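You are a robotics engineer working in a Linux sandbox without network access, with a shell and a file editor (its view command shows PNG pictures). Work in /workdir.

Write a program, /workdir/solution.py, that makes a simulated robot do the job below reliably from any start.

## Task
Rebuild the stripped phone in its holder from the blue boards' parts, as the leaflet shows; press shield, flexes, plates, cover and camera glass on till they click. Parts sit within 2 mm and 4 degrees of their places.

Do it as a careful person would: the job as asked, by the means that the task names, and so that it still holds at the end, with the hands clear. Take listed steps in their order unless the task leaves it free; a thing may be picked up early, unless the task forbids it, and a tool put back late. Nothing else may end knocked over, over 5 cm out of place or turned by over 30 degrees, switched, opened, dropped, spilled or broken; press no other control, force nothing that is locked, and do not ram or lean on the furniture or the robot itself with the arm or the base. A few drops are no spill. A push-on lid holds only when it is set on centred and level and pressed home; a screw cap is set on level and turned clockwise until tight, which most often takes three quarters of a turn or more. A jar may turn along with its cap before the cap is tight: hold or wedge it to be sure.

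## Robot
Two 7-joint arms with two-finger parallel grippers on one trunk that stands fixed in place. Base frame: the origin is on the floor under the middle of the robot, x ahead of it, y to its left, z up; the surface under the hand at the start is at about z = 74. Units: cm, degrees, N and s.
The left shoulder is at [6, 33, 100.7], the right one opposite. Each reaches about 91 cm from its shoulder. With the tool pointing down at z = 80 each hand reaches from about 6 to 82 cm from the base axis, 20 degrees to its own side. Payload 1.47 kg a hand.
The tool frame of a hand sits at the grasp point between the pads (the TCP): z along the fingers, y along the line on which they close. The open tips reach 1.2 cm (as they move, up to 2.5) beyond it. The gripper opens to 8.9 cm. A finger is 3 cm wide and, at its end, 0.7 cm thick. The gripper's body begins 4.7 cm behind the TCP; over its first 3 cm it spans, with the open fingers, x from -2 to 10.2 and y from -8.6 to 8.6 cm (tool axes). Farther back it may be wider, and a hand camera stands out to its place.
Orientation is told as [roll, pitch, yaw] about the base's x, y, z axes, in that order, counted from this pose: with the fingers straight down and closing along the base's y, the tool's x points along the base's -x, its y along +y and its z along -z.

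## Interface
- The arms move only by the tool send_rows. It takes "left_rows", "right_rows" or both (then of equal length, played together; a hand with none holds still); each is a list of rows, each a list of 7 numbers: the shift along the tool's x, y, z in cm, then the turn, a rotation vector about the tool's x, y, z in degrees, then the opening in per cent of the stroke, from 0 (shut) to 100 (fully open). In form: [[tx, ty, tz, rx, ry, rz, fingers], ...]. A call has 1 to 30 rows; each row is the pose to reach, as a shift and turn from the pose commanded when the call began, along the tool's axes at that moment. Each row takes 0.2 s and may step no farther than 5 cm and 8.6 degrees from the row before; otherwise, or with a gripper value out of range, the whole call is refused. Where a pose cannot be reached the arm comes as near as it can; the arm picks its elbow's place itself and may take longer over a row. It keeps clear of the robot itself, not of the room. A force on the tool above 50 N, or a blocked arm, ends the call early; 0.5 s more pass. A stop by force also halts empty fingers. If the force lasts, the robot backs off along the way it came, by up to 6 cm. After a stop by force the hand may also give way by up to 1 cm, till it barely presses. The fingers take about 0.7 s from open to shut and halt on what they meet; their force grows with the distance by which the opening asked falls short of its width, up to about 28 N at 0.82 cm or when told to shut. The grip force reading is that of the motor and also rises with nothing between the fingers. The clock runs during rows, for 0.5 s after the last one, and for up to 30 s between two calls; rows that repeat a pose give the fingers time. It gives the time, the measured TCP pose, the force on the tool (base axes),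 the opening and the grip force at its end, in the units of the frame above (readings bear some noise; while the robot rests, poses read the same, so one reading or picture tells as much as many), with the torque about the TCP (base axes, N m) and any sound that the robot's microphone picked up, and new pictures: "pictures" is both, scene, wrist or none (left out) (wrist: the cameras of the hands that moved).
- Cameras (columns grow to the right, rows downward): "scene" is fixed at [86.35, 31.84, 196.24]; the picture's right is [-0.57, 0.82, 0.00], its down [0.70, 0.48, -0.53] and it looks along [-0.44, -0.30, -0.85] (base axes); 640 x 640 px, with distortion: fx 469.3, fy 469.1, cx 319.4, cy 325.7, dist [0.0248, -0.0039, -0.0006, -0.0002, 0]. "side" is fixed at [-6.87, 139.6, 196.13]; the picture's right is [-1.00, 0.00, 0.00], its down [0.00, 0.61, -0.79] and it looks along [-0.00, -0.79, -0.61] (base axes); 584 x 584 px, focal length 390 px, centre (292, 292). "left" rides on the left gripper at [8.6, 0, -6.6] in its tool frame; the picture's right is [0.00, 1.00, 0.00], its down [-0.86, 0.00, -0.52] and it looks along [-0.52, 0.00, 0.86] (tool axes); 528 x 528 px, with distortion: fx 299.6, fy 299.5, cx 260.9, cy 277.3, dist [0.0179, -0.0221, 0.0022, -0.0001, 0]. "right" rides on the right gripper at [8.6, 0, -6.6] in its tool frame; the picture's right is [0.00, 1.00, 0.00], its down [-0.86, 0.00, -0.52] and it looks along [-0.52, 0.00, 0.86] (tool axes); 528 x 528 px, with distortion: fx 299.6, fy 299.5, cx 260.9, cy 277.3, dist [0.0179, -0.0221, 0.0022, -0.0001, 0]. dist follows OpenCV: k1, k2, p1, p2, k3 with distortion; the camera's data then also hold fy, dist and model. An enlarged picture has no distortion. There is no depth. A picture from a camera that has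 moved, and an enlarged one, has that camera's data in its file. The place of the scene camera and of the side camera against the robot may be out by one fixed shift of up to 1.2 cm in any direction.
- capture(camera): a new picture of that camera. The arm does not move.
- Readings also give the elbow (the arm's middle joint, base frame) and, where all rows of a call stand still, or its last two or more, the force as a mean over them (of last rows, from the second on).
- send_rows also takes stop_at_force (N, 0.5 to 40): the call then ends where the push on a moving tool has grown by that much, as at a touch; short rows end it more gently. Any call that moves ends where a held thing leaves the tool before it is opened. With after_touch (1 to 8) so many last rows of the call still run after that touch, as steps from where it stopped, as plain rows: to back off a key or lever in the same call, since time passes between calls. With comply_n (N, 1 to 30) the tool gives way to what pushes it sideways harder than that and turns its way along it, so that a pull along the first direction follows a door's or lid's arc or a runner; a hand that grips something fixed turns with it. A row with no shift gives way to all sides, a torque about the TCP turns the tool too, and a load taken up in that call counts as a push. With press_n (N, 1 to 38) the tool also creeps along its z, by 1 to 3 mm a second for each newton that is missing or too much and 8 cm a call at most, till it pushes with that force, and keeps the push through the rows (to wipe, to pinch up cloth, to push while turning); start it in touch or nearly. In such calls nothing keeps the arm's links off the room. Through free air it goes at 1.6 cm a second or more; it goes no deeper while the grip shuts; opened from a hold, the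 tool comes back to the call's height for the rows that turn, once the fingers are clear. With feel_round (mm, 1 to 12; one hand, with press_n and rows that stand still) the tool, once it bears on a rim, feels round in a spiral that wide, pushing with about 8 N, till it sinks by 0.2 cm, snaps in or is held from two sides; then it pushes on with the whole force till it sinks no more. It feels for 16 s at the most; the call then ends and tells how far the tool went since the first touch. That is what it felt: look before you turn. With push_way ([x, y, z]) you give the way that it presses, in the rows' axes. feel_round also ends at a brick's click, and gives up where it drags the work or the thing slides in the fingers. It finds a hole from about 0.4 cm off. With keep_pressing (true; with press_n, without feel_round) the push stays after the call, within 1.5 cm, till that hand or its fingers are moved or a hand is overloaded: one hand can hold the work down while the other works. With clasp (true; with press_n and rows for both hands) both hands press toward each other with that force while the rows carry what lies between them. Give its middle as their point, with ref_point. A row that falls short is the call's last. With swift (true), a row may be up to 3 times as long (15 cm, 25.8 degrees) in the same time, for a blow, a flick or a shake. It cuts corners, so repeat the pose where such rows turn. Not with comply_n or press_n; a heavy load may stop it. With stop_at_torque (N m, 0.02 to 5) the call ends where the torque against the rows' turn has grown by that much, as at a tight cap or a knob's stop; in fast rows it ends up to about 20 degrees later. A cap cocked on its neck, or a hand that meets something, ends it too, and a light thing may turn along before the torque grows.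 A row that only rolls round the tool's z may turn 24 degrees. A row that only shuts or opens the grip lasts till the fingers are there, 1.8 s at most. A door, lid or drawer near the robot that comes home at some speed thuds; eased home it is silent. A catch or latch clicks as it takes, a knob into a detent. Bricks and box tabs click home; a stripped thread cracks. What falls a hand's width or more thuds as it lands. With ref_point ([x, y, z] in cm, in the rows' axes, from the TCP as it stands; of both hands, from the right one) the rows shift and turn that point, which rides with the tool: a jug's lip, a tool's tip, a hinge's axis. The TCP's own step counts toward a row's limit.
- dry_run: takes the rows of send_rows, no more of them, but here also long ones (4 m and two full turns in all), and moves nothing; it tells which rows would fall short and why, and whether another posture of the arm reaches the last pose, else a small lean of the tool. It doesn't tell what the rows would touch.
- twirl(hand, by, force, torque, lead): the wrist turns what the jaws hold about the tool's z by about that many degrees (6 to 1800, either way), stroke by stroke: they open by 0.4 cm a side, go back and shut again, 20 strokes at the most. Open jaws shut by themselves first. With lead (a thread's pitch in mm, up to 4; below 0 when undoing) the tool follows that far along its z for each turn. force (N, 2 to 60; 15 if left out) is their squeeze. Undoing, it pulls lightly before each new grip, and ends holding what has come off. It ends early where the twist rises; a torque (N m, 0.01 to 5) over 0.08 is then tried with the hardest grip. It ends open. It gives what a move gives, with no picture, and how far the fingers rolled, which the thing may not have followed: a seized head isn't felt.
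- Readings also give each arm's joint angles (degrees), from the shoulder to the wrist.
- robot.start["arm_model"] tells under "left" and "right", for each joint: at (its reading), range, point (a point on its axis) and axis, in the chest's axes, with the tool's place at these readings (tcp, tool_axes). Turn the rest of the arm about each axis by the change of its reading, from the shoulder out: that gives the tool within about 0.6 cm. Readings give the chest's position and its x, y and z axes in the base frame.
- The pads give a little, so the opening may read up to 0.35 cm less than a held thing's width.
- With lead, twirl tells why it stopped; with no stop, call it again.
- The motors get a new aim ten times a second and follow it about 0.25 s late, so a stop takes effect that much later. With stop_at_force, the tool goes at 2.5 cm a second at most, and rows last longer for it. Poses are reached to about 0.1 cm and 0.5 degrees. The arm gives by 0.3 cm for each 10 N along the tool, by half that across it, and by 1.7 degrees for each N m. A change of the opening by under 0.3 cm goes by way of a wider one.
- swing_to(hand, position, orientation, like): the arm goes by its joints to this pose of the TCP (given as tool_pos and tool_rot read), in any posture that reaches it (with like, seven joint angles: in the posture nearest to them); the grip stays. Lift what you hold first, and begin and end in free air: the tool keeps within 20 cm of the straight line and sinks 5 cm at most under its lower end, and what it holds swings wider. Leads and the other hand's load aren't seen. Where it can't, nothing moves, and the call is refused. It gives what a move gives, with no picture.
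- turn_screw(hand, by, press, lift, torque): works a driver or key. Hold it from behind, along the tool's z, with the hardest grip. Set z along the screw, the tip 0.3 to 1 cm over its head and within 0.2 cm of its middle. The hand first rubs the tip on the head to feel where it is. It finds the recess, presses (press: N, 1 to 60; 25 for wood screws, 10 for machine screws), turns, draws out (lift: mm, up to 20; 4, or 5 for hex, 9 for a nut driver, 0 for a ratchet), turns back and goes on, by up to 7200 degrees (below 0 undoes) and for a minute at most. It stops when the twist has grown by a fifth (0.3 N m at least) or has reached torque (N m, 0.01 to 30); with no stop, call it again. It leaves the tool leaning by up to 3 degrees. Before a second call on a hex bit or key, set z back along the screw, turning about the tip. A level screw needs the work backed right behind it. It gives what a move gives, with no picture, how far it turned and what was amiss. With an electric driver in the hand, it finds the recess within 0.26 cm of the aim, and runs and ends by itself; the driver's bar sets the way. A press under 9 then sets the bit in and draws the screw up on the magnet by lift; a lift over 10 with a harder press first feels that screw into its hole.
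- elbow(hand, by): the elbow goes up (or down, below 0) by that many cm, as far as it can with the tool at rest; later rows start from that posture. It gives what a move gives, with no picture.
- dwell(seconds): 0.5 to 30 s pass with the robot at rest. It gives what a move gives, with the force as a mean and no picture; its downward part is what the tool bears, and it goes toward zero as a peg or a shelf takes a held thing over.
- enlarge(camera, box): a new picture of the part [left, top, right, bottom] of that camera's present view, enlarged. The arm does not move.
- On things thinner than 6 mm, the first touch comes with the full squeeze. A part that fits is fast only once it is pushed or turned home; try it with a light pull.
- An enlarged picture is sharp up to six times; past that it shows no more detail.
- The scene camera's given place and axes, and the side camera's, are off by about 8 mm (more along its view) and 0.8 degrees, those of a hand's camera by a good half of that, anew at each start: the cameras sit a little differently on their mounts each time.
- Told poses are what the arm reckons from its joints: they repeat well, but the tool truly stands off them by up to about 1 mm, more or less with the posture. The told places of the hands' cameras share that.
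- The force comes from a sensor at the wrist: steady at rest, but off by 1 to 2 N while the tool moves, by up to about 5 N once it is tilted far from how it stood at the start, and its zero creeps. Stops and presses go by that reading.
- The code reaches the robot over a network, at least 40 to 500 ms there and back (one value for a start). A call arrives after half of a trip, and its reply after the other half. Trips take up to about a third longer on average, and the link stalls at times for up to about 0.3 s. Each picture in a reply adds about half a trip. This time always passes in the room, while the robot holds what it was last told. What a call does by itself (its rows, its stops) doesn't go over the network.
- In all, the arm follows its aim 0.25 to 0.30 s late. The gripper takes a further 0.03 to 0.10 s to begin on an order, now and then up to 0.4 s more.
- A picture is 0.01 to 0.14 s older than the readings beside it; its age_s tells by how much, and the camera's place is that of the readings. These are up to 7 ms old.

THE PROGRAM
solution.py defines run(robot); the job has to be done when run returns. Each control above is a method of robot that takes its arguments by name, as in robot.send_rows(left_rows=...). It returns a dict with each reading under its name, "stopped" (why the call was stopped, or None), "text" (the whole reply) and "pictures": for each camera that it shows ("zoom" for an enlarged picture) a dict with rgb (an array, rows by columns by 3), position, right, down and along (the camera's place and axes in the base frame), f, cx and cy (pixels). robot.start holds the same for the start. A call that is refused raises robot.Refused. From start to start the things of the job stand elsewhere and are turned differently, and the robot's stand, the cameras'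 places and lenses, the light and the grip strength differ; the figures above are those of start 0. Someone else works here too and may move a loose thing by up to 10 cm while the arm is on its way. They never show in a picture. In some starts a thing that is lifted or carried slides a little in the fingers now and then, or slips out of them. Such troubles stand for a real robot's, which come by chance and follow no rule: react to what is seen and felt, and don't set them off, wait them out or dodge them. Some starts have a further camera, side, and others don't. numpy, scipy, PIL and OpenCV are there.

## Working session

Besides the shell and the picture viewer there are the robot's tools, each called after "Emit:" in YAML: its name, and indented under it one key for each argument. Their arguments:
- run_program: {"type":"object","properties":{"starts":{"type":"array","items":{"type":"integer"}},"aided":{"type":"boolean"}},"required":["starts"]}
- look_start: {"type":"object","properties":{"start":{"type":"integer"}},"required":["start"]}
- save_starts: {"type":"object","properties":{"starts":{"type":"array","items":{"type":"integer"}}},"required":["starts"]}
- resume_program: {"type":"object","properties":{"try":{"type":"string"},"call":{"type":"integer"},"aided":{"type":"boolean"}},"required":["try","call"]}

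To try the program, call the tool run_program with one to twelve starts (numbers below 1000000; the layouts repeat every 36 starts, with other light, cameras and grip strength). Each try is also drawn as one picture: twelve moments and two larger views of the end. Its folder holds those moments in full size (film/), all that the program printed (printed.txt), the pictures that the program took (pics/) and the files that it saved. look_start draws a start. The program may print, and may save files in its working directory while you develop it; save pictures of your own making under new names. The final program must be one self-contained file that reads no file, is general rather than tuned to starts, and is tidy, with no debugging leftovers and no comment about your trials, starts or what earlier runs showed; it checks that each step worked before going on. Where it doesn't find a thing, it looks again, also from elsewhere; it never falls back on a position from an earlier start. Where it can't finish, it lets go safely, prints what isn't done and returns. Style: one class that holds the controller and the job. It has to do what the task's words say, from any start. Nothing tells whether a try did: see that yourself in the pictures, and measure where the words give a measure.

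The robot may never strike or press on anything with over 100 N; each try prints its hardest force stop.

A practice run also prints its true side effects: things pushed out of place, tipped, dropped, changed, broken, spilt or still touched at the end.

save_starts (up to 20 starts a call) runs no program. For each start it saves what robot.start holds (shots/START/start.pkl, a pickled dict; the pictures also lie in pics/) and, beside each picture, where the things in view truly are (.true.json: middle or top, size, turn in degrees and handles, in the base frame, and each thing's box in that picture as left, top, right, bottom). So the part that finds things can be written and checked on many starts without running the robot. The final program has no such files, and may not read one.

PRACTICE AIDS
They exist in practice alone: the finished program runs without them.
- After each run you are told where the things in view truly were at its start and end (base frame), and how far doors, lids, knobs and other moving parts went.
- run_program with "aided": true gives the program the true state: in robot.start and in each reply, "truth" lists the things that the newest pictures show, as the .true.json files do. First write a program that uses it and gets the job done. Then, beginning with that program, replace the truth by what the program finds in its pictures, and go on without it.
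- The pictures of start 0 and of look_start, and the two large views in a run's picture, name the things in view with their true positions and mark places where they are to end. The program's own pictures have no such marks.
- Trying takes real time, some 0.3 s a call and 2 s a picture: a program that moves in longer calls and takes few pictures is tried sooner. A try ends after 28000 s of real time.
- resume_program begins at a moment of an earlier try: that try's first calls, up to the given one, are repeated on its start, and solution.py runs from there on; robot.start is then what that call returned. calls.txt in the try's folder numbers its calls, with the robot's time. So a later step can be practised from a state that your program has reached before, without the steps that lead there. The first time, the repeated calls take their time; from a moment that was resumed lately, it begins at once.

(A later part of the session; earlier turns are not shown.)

```bash
cd /workdir; sed -n 720,1060p core.py
```

```text
        return np.linalg.norm((part.pose - self.goal(part, self.phone[part.hand]))[:3, 3]) < 1.1

    def table(self, hand):
        return self.board[hand][2, 3] - BOARD_THICKNESS

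    def obstacles(self, part):
        """Boxes round all that stands on the table but this part."""
        phone = self.phone[part.hand]
        boxes = [block(phone, HOLDER), block(phone, BEZEL), *(block(self.board[hand], BOARDS[hand]) for hand in SIDE)]
        boxes += [(phone @ pose, half) for pose, half in self.phone_outline()[1]]
        for other in self.parts.values():
            boxes.append(block(other.pedestal, (0, 0, *0.75 * np.array(other.shapes[0][2:4]), 0, 0, 0)))
            if other is not part and other.name not in self.fitted:
                boxes += [block(other.pose, shape) for shape in other.shapes]
        return boxes

    def buried(self, part, pose):
        """Whether a pose puts a part inside what is known to stand there."""
        return headroom(apply(pose, [[0, 0, part.top]]), self.table(part.hand), self.obstacles(part)) < -0.3

    def holds(self, part):
        return abs(self.gap(part.hand) - part.width) < 0.2 and self.reading[part.hand + "_gripper_force"] > 2.5

    def view(self, part, pose):
        return self.look(part.hand, pose[:3, 3], part.size + 2.5)

    def measure(self, part, place, reach, spread):
        """Measures a part that should lie at a place, or else near it; returns its pose and the fit's quality."""
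        shots, step = [self.view(part, place)], np.clip(12 / part.size, 1, 8)
        pose, quality = fit(shots, part.edges, place, reach, spread)
        if quality < 0.8:
            yaws = yaw_of(place) + np.arange(-30, 30, step)
            found = search(shots, part.edges, place[:3, 3] + [0, 0, part.top], 1.5, yaws, 20)[:4]
            tilt = np.linalg.inv(level(place, 0)) @ place
            other, better = max((fit(shots, part.edges, level(match, 0) @ tilt, (0.15, 0.15, 0, 0, 0, step),
                                     (0.3, 0.3, 0.1, 0, 0, step)) for _, match in found), key=lambda result: result[1])
            if better > quality + 0.08:
                return other, better
        return pose, quality

    def approach(self, part, place):
        """Brings the open fingers over a place and measures the part there; returns how well it is seen, or 0."""
        for _ in range(2):
            over = self.at_ease(part.hand, place @ part.grip, max(place[2, 3], TABLE + 1.2) + 1.6)
            if not self.reach(part.hand, tool_for(over, part.width), min(part.width + 0.7, STROKE)):
                return 0
            pose, quality = self.measure(part, place, (0.5, 0.5, 0, 0, 0, 2), (1, 1, 0, 0, 0, 1))
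            if quality < 0.66 or self.buried(part, pose):
                return 0
            shift, place = between(place, pose), pose
            if np.linalg.norm(shift[:2]) < 0.7 and abs(shift[5]) < 4:
                break
        part.pose = place
        return quality

    def seek(self, part, place, span, turn):
        """Looks from two sides for a part within span cm and turn degrees of a place; returns likely poses, best first."""
        x, y, shots = *place[:2, 3], []
        for side in (-6, 6):
            self.reach(part.hand, tool_for(frame(x - 8, y + side, TABLE + span, rz=-90), 0, 31), 0)
            shots.append(self.look(part.hand, [x, y, TABLE + 1], 2 * span + part.size))
        edges, step = outline(part.shapes), np.clip(12 / part.size, 1.5, 8)
        yaws = yaw_of(place) + np.arange(-turn, turn, step)
        others = [other.pose for other in self.parts.values() if other is not part and other.size < 1.6 * part.size]
        found = []
        for height in TABLE + np.arange(5) * 0.5:
            matches = [level(match, height) for _, match in search(shots, edges, [x, y, height + part.top], span, yaws, 10)]
            for match in [match for match in matches if all(apart(match, other) > 0.3 for other in others)][:4]:
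                flat = fit(shots, edges, match, (0.15, 0.15, 0.3, 0, 0, step), (0.3, 0.3, 0.3, 0, 0, step))
                tilted = fit(shots, edges, flat[0], (0, 0, 0.3, 25, 25, 0), (0.3, 0.3, 0.3, 15, 15, step))
                found.append(tilted if tilted[1] > flat[1] + 0.08 else flat)
        poses = []
        for pose, quality in sorted(found, key=lambda result: 0.01 * apart(result[0], place) - result[1]):
            if quality > 0.5 and all(apart(pose, other) > 0.7 for other in poses) and not self.buried(part, pose):
                poses.append(pose)
        return poses[:3]

    def confirm(self, part, place):
        """Checks by sight and touch that a part lies at a place, and leaves the open fingers over it."""
        quality = self.approach(part, place)
        if not quality or tilt_of(part.pose) > 8 or part.clicks and self.near_seat(part):
            return quality > part.sure
        proud = self.feel(part, part.spots[0] if part.pocket else (0, 0, part.top))
        self.lift(part.hand, 1.3)
        if proud is None:
            return False
        height = part.pose[2, 3] + proud
        seen = self.approach(part, frame(z=proud) @ part.pose) > 0
        part.pose = frame(z=height - part.pose[2, 3]) @ part.pose
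        return seen

    def locate(self, part):
        """Finds a part that is not where it was and leaves the open fingers over it."""
        last = part.pose
        for place in ((last, 8, 60), (last, 12, 180), (self.board[part.hand], 14, 180), (self.phone[part.hand], 12, 180)):
            if any(self.confirm(part, pose) for pose in self.seek(part, *place)):
                return
        raise RuntimeError(f"the {part.name} is not found lying where it can be gripped")

    def best_grip(self, part):
        """The pads' frame and width that suit a part where it lies: the usual ones, unless others have more room."""
        _, _, length, breadth, radius, bottom, top = part.shapes[0]
        depth, boxes = part.grip[2, 3], self.obstacles(part)
        shallow = part.pose @ frame(z=max(top - 0.25, bottom + 0.05, depth) - depth)
        grips = [(part.grip, part.width, -0.2 * (tilt_of(part.pose) < 6) - 0.5 * self.near_seat(part))]
        for turn, width, side in ((0, length, breadth), (90, breadth, length), (-90, breadth, length), (180, length, breadth)):
            grips += [(frame(rz=turn) @ frame(0, share * (side - 2 * radius), depth, rx=roll), width, 0.3 * abs(share) - roll / 400)
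                      for share in (0, -0.2, 0.2, -0.4, 0.4) for roll in (0, -20, -40) if width + 0.7 < STROKE]

        def cost(grip, width, bother):
            pads = shallow @ grip
            room = headroom(apply(pads, hand_points(width)), self.table(part.hand), boxes)
            failures = sum(np.exp(-np.linalg.norm(between(grip, tried) / [1, 1, 1, 30, 30, 30])) for tried in part.tried)
            bother += abs(heading_of(pads)) / 600 + abs(pads[2, 0]) + 2 * self.strain(part.hand, pads) + 0.2 * failures
            return bother - min(3 * room + 0.15, room / 2, 0.1)

        grip, width, _ = min(grips, key=lambda entry: cost(*entry))
        part.tried.append(grip)
        return grip, width

    def free_wrist(self, part):
        """Bends the wrist the other way if the arm, as it stands over a part, could not carry it to its seat."""
        hand, here = part.hand, self.aim[part.hand]
        there = level(self.goal(part, self.phone[hand]), 0) @ np.linalg.inv(level(part.pose, 0)) @ here
        if "short" in self.robot.dry_run(**{hand + "_rows": [[*between(here, there).tolist(), 50]]})["text"]:
            self.cross(hand, here, -self.reading[hand + "_joint angles"][5])
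            self.travel(hand, here, self.opening[hand])
            self.approach(part, part.pose)

    def pick(self, part):
        """Lifts a part from where it was measured; returns its pose in the tool's frame, or None."""
        hand, width = part.hand, part.width
        wide, squeeze = self.opening[hand], width - part.pinch
        grip = tool_for(part.pose @ part.grip, width)
        self.move(hand, (frame(z=1) @ grip, wide, 1))
        for deeper in (0, 0.09, 0.18):
            target = frame(z=-deeper) @ grip
            free = self.move(hand, (frame(z=0.3) @ target, wide, 0.35), (target, wide, 0.15), stop_at_force=3)
            if not free:
                short = self.tip(hand)[2, 3] + 0.02 - (target @ corner(width))[2, 3]
                target = frame(z=max(short, 0)) @ target
            self.move(hand, (target, wide, 1), (target, squeeze, 1))
            on_pads = self.gap(hand) > width - (0.03 if part.top < 0.2 else 0.06)
            if on_pads or self.clicked or not free or deeper > 0.1 or not self.holds(part):
                break
            self.move(hand, (target, wide, 1))
        if self.clicked:
            squeeze = wide
            self.move(hand, (target, wide, 1))
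        held = np.linalg.inv(self.tool(hand)) @ part.pose
        height = max(TABLE + 3 + 0.1 * part.size - part.pose[2, 3], 1 + 0.1 * part.size)
        self.move(hand, (frame(z=0.3) @ target, squeeze, 0.3), (frame(z=height) @ target, squeeze, 0.8))
        return held if self.holds(part) else None

    def regard(self, part, held):
        """Measures how a part sits in the fingers, which centre it; returns its pose in the tool's frame, or None."""
        if not self.holds(part):
            return None
        tool, pads, pivot = self.tool(part.hand), corner(part.width), part.grip
        guess = tool @ pads @ frame(0, *(np.linalg.inv(pads) @ held @ pivot)[1:3, 3])
        length, sag = part.shapes[0][2], 2 if part.width < 0.6 else 0
        pose, quality = fit([self.view(part, tool @ held)], moved(np.linalg.inv(pivot), part.edges), guess,
                            (0, 0.5, 0, 0, 0, 0.3 * length + 2 * part.twist),
                            (0.005 + 0.004 * part.twist, 0.3, 0, sag, sag / 5, 0.06 * length + part.twist))
        return np.linalg.inv(tool) @ (pose if quality > 0.5 else guess) @ np.linalg.inv(pivot)

    def release(self, part, target):
        """Opens the fingers at a tool pose, or just above it if they bear on something there."""
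        hand, squeeze, ajar = part.hand, self.opening[part.hand], part.width + 0.4
        unloaded = self.load(hand)
        self.move(hand, (frame(z=0.4) @ target, squeeze, 0.4), (target, squeeze, 0.2))
        if self.load(hand) > unloaded + 0.9:
            target = frame(z=0.04 + (self.load(hand) - unloaded) / 28) @ target
            self.move(hand, (target, squeeze, 1))
        self.move(hand, (target, ajar, 1), (frame(z=1.0) @ target, ajar, 0.5), (frame(z=1.3) @ target, min(ajar + 1.5, STROKE), 1))

    def carry(self, part, held, place, height):
        """Carries a part to a height over a place; returns its pose in the tool's frame, or notes where it may have fallen."""
        hand, start = part.hand, part.pose
        part.pose, hover = place, frame(z=height) @ place @ np.linalg.inv(held)
        if not self.travel(hand, hover, self.opening[hand], 3):
            if not self.holds(part):
                here = level(self.tool(hand) @ held, start[2, 3])
                part.pose = frame(*(start - here)[:3, 3] * min(6 / (apart(start, here) + 1e-6), 1)) @ here
                return None
            if not (self.cross(hand, hover) and self.travel(hand, hover, self.opening[hand], 3)) and self.holds(part):
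                raise RuntimeError(f"the {hand} hand does not get the {part.name} to its place")
        return self.regard(part, held)

    def place(self, part, held):
        """Carries a part to its seat and lets it go; tells whether it got there."""
        hand, height = part.hand, 1.2 - part.shapes[0][5] - 0.6 * self.seat_of(part)[2, 3]
        held = self.carry(part, held, self.goal(part, self.phone[hand]), height)
        if held is None:
            return False
        phone = self.measure_phone(hand, [block(self.tool(hand) @ held, part.shapes[0], 0.05)])
        drop = max(part.clear - (np.linalg.inv(held) @ corner(part.width))[2, 3], 0.02)
        self.release(part, self.goal(part, phone) @ frame(0, DRAG * part.width, drop) @ np.linalg.inv(held))
        return True

    def set_aside(self, part):
        """Lays a part flat on the clear table before the holder if it lies badly for its usual grip; tells whether it does."""
        grip, width = self.best_grip(part)
        if grip is part.grip and tilt_of(part.pose) < 6 and abs(heading_of(part.pose)) < EASY_TURN:
            return False
        hand, loose = part.hand, Record(**{**vars(part), "grip": grip, "width": width})
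        over = frame(z=max(TABLE + 1.2 - part.pose[2, 3], 0) + 1.6) @ tool_for(part.pose @ grip, width)
        if not self.reach(hand, over, width + 0.7):
            return True
        pose, quality = self.measure(part, part.pose, (0.4, 0.4, 0, 0, 0, 2), (0.5, 0.5, 0, 0, 0, 1))
        loose.pose = pose if quality > 0.66 else part.pose
        held = self.pick(loose)
        if held is not None:
            inward = (90 - SIDE[hand] * round(yaw_of(grip))) % 360 - 90
            yaw = SIDE[hand] * (inward - np.clip(inward, -40, 100)) - 90
            spot = frame(*apply(self.phone[hand], CLEARING)[:2], self.table(hand) - min(part.shapes[0][5], 0), rz=yaw)
            held = self.carry(loose, held, spot, 3.5 + 0.1 * part.size)
        if held is not None:
            drop = max(self.table(hand) - (spot @ np.linalg.inv(held) @ corner(width))[2, 3], 0) + 0.08
            self.release(loose, frame(z=drop) @ spot @ np.linalg.inv(held))
            part.tried.clear()
        part.pose = loose.pose
        return True

    def inspect(self, part):
        """Measures a part in the phone; returns its pose in its seat's frame, or None."""
        phone = self.measure_phone(part.hand)
        seat, turn = phone @ self.seat_of(part), 1.5 if part.pocket else 5
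        pose, quality = self.measure(part, seat @ frame(z=0.1 * part.clicks), (0.3, 0.3, 0, 0, 0, turn),
                                     (0.2, 0.2, 0.006 * part.size, 0, 0, turn))
        if quality < 0.6:
            return None
        offset = level(np.linalg.inv(seat) @ pose, 0)
        part.pose = self.goal(part, phone) @ offset
        return offset

    def feel(self, part, spot):
        """Sets the shut fingertips on a spot of a part; returns how proud it stands, or None."""
        place = self.at_ease(part.hand, part.pose @ frame(*spot))
        self.reach(part.hand, tool_for(frame(z=1) @ place, 0.1), 0.1)
        height = self.touch(part.hand, place[2, 3] + 0.15, 0.4)
        return None if height is None else height - place[2, 3]

    def slide(self, part, offset):
        """Draws a part toward its seat under a fingertip; tells whether it was felt."""
        hand = part.hand
        spot = max(part.ends or part.spots, key=lambda point: np.linalg.norm(apply(offset, point) - point))
        way = part.pose[:3, :3] @ (spot - apply(offset, spot))
        felt = self.feel(part, spot) is not None
        if felt:
            down = frame(z=-0.1) @ self.aim[hand]
            way *= 1 + (0.08 if part.pocket else 0.02) / np.linalg.norm(way)
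            self.move(hand, (down, 0.1, 1), (down, 0.1, 1), *[(frame(*way) @ down, 0.1, 0.1)] * 3)
        self.lift(hand, 1.3)
        self.lift(hand, 0, opening=STROKE)
        return felt

    def press(self, part, slack):
        """Feels whether a part lies flat, and presses it if it has to click; tells whether it is home."""
        for spot in part.spots:
            proud = self.feel(part, spot)
            if part.clicks and proud is not None and -0.15 < proud < 0.25 + slack:
                self.push(part.hand)
            else:
                self.lift(part.hand, 1.3)
        return self.clicked if part.clicks else proud is not None and -0.12 - slack < proud < 0.13 + slack

    def settle(self, part):
        """Checks a part that lies under the open fingers at its seat and brings it home; tells whether it is."""
        half = np.array([*part.shapes[0][2:4], 0]) / 2
        marks = half * [[1, 1, 0], [1, -1, 0], [-1, 1, 0], [-1, -1, 0]] if part.pocket else np.array(part.ends or part.spots)
        for attempt in range(4):
            offset = self.inspect(part)
            if offset is None:
                if not self.clicked:
                    return False
                offset = np.eye(4)
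            stray, turn = abs(apply(offset, marks) - marks).max(), abs(yaw_of(offset))
            if self.clicked or stray < (0.12 if part.clicks else 0.075) + 0.01 * attempt and turn < 3.3:
                if self.press(part, 0.02 * attempt):
                    self.fitted[part.name] = self.seat_of(part) @ offset
                    return True
            elif part.eager or stray > 1 or turn > (12 if part.pocket else 3.3):
                return False
            if not self.slide(part, offset):
                break
        return False

    def fit_part(self, part):
        """Picks, places and checks a part, and fetches it again where it goes astray."""
        self.use(part.hand)
        self.clicked, unchecked = False, self.fitted.pop(part.name, None) is not None
        for attempt in range(12):
            find = self.confirm if attempt else self.approach
            if attempt % 4 == 3 and not self.near_seat(part) or not find(part, part.pose):
                self.locate(part)
            if not ((unchecked or self.clicked) and self.near_seat(part)):
                unchecked = True
                if (attempt or apart(part.pose, part.pedestal) > 0.7) and self.set_aside(part):
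                    continue
                self.free_wrist(part)
                held = self.pick(part)
                if held is None or not self.place(part, held):
                    continue
            part.eager &= attempt < 7
            if self.settle(part):
                return
            unchecked = False
        raise RuntimeError(f"the {part.name} does not go home")

    def prepare(self):
        for hand in SIDE:
            self.survey(hand)
        self.active = "left"
        for hand in ("right", "left"):
            self.study(hand)

    def work(self):
        try:
            self.prepare()
            for part in self.parts.values():
                if part.under:
                    self.fit_part(self.parts[part.under])
                self.fit_part(part)
        except (RuntimeError, self.robot.Refused) as trouble:
            print("Stopped:", trouble)
        if self.active:
            self.let_go(self.active)
            self.park(self.active)
        missing = [name for name in self.parts if name not in self.fitted]
        print("Not fitted: " + ", ".join(missing) if missing else "The phone is rebuilt.")


def run(robot):
    PhoneBuilder(robot).work()
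```

```bash
cd /workdir; cat dev.py; cat mont.py; ls runs/030_start77 | head -20; ls runs/030_start77 | grep -E 'f06[3-7]|seek'
```

```text
# ---------------- debugging harness ----------------
import pickle, base64, time, zlib
np.set_printoptions(suppress=True, linewidth=200, precision=3)
import builtins
_log = []
def print(*a, **k):
    if not _log: _log.append(open('log.txt', 'w'))
    builtins.print(*a, file=_log[0], flush=True)
    if str(a[0]).startswith(('The phone', 'Not ', 'Stopped', '>>')): builtins.print(*a)
_fit = fit; _n = [0]; TAG = ['']; QUIET = [False]; LAST = []
def overlay(shot, edges, pose, blocks):
    im = np.ascontiguousarray((shot.image ** 1.5 * 255).astype('u1')[..., ::-1])
    v = sight(shot, edges, pose, blocks)
    im = cv2.resize(im, None, fx=2, fy=2, interpolation=cv2.INTER_CUBIC)
    for p in v.pixels: cv2.circle(im, tuple(np.rint((p * 2 + .5) * 16).astype(int)), 20, (0, 0, 255), -1, cv2.LINE_AA, 4)
    return im
def fit(shots, edges, guess, reach, spread, blocks=()):
    pose, q = _fit(shots, edges, guess, reach, spread, blocks); LAST[:] = [shots]
    if QUIET[0]: return pose, q
    _n[0] += 1
    name = f'f{_n[0]:03d}_{TAG[0]}'
    print(f'  fit {name} q={q:.2f} d={between(guess, pose)} at {pose[:3,3]} {yaw_of(pose):.2f}')
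    cv2.imwrite(name + '.jpg', np.hstack([overlay(s, edges, pose, blocks) for s in shots]), [1, 88])
    ss = [{**vars(s), 'image': np.rint(s.image ** 2 * 255).astype('u1')} for s in shots]
    pickle.dump((ss, edges, guess, reach, spread, blocks, pose, q), open(name + '.pkl', 'wb'))
    return pose, q
USUAL = ('t:', 'left_', 'right_', 'chest', 'left joints allow', 'right joints allow', 'stopped in')
class Spy:
    def __init__(s, robot, n=0): s._r = robot; s.start = robot.start; s.Refused = robot.Refused; s.n = n
    def __getattr__(s, k):
        f = getattr(s._r, k)
        def g(**kw):
            try: r = f(**kw)
            except s.Refused as e:
                print('REFUSED', k, str(e)[:300]); raise
            if k == 'dry_run':
                s.n += 1; print(f'#{s.n} DRY', {a: (b if a != 'text' else b[:400]) for a, b in r.items() if a in ('text', 'stopped')}); return r
            s.n += 1
            if k in ('capture', 'enlarge'): return r
            h = kw.get('hand') or ('left' if 'left_rows' in kw else 'right')
            o = Record(reading=r); T = PhoneBuilder.tool(o, h) @ corner(r[h + '_finger_gap'])
            e = between(level(T), T)[3:5]
            print(f"#{s.n} t{r['t']} {h[0]} tip {T[:3,3]} yaw {yaw_of(T):.1f} tilt {e.round(1)} gap {r[h+'_finger_gap']} {r[h+'_gripper_force']}N F {r[h+'_ft_force']} E {np.rint(r[h+'_elbow']).astype(int)} J {np.rint(r[h+'_joint angles']).astype(int)}", str(r['stopped'] or '')[:75], *[l[:260] for l in r['text'].split('\n') if l and not l.strip().startswith(USUAL+('hardest','stops so')) and 'joints allow' not in l])
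            return r
        return g
KEEP = ('aim', 'opening', 'mount', 'correction', 'phone', 'floor', 'board', 'fitted', 'active')
class Dev(PhoneBuilder):
    def __init__(s, robot):
        st = pickle.loads(zlib.decompress(base64.b64decode(STATE))) if STATE else None
        spy = Spy(robot, st['n'] if st else 0)
        if st: spy.start = {**robot.start, 'pictures': {h: {**p, 'rgb': np.zeros((528, 528, 3), 'u1')} for h, p in st['lens'].items()}}
        super().__init__(spy)
        if st:
            for k, v in st['vars'].items(): setattr(s, k, v)
            for n, p in st['poses'].items(): s.parts[n].pose = p; s.parts[n].pedestal = s.board[s.parts[n].hand] @ frame(*s.parts[n].home, PEDESTAL)
    def save(s, name):
        st = dict(n=s.robot.n, vars={k: v for k, v in vars(s).items() if k not in ('robot', 'reading', 'parts')}, poses={n: getattr(p, 'pose', None) for n, p in s.parts.items()}, peds={n: getattr(p, 'pedestal', None) for n, p in s.parts.items()},
                  lens={h: {k: v for k, v in s.robot.start['pictures'][h].items() if k != 'rgb'} for h in SIDE})
        pickle.dump(st, open(f'state_{s.robot.n:03d}.pkl', 'wb')); print(f'== {name}: state {s.robot.n} t={s.reading["t"]}')
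    def fit_part(s, part):
        s.save(part.name); TAG[0] = part.name.replace(' ', '_'); return super().fit_part(part)
    def inspect(s, part, *a, **k):
        r = super().inspect(part, *a, **k); print('RESULT', part.name, None if r is None else between(np.eye(4), r)[[0, 1, 5]]); return r
    def feel(s, part, *a, **k):
        r = super().feel(part, *a, **k); print('HEIGHT', part.name, r if r is None else round(r, 3)); return r
    def slide(s, part, *a, **k):
        print('SLIDE', part.name); return super().slide(part, *a, **k)
    def pick(s, part, *a, **k):
        r = super().pick(part, *a, **k); print('GRIP', part.name, None if r is None else (np.linalg.inv(r) @ corner(part.width))[:3, 3]); return r
    def seek(s, part, place, *a):
        QUIET[0] = True; r = super().seek(part, place, *a); QUIET[0] = False
        if LAST: cv2.imwrite(f'seek{s.robot.n}.jpg', np.hstack([overlay(x, outline(part.shapes), r[0] if r else place, ()) for x in LAST[0]]), [1, 80])
        print('SEEK', part.name, place[:3, 3], a, [(p[:3, 3].round(2).tolist(), round(yaw_of(p)), round(tilt_of(p))) for p in r]); s.truth(part); return r
    def truth(s, part):
        key = {'battery': 'slim battery', 'dock plate': 'dock cover', 'board plate': 'board cover'}.get(part.name, part.name)
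        for t in s.reading.get('truth') or []:
            if key in t['name']: print('TRUTH', t.get('centre'), t.get('yaw'), t.get('tilt'))
    def best_grip(s, part):
        g, w = super().best_grip(part)
        _, _, _, _, _, bottom, top = part.shapes[0]; depth = part.grip[2, 3]
        pads = part.pose @ frame(z=max(top - 0.25, bottom + 0.05, depth) - depth) @ g
        print('CHOICE', part.name, 'usual' if g is part.grip else (round(yaw_of(g)), g[:3, 3].round(2).tolist(), round(tilt_of(g))), 'room', round(headroom(apply(pads, hand_points(w)), s.table(part.hand), s.obstacles(part)), 2),
              'strain', round(s.strain(part.hand, pads), 1), 'part', part.pose[:3, 3].round(2), round(yaw_of(part.pose)), round(tilt_of(part.pose))); s.truth(part)
        return g, w
    def release(s, part, target):
        print('TARGET', (target @ corner(part.width))[:3, 3]); return super().release(part, target)
    def snap(s, hand, point, size, name):
        sh = s.look(hand, point, size); cv2.imwrite(name + '.png', (sh.image ** 1.5 * 255).astype('u1')[..., ::-1]); return sh
# python3 mont.py cols size files...
import sys,cv2,numpy as np,os
c,s=int(sys.argv[1]),int(sys.argv[2]); ims=[]
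for f in [f for f in sys.argv[3:] if not f.endswith('.pkl')]:
    im=cv2.imread(f)
    for k in range(max(1,round(im.shape[1]/im.shape[0]))):
        w=im.shape[0]; a=cv2.resize(im[:,k*w:(k+1)*w] if im.shape[1]>=1.9*w else im,(s,s),interpolation=cv2.INTER_AREA); cv2.putText(a,os.path.basename(f)[:-4],(3,14),0,.5,(0,255,255),1); ims.append(a)
ims+=[ims[0]*0]*(-len(ims)%c)
cv2.imwrite('/workdir/tmp/a.png',np.vstack([np.hstack(ims[i:i+c]) for i in range(0,len(ims),c)]))
calls.txt
f001_.jpg
f001_.pkl
f002_.jpg
f002_.pkl
f003_.jpg
f003_.pkl
f004_.jpg
f004_.pkl
f005_.jpg
f005_.pkl
f006_.jpg
f006_.pkl
f007_.jpg
f007_.pkl
f008_.jpg
f008_.pkl
f009_main_board.jpg
f009_main_board.pkl
f010_main_board.jpg
f063_chip_shield.jpg
f063_chip_shield.pkl
f064_chip_shield.jpg
f064_chip_shield.pkl
f065_chip_shield.jpg
f065_chip_shield.pkl
f066_chip_shield.jpg
f066_chip_shield.pkl
f067_chip_shield.jpg
f067_chip_shield.pkl
seek286.jpg
seek306.jpg
seek361.jpg
seek421.jpg
seek443.jpg
seek541.jpg
seek572.jpg
seek599.jpg
seek689.jpg
seek713.jpg
seek746.jpg
seek780.jpg
```

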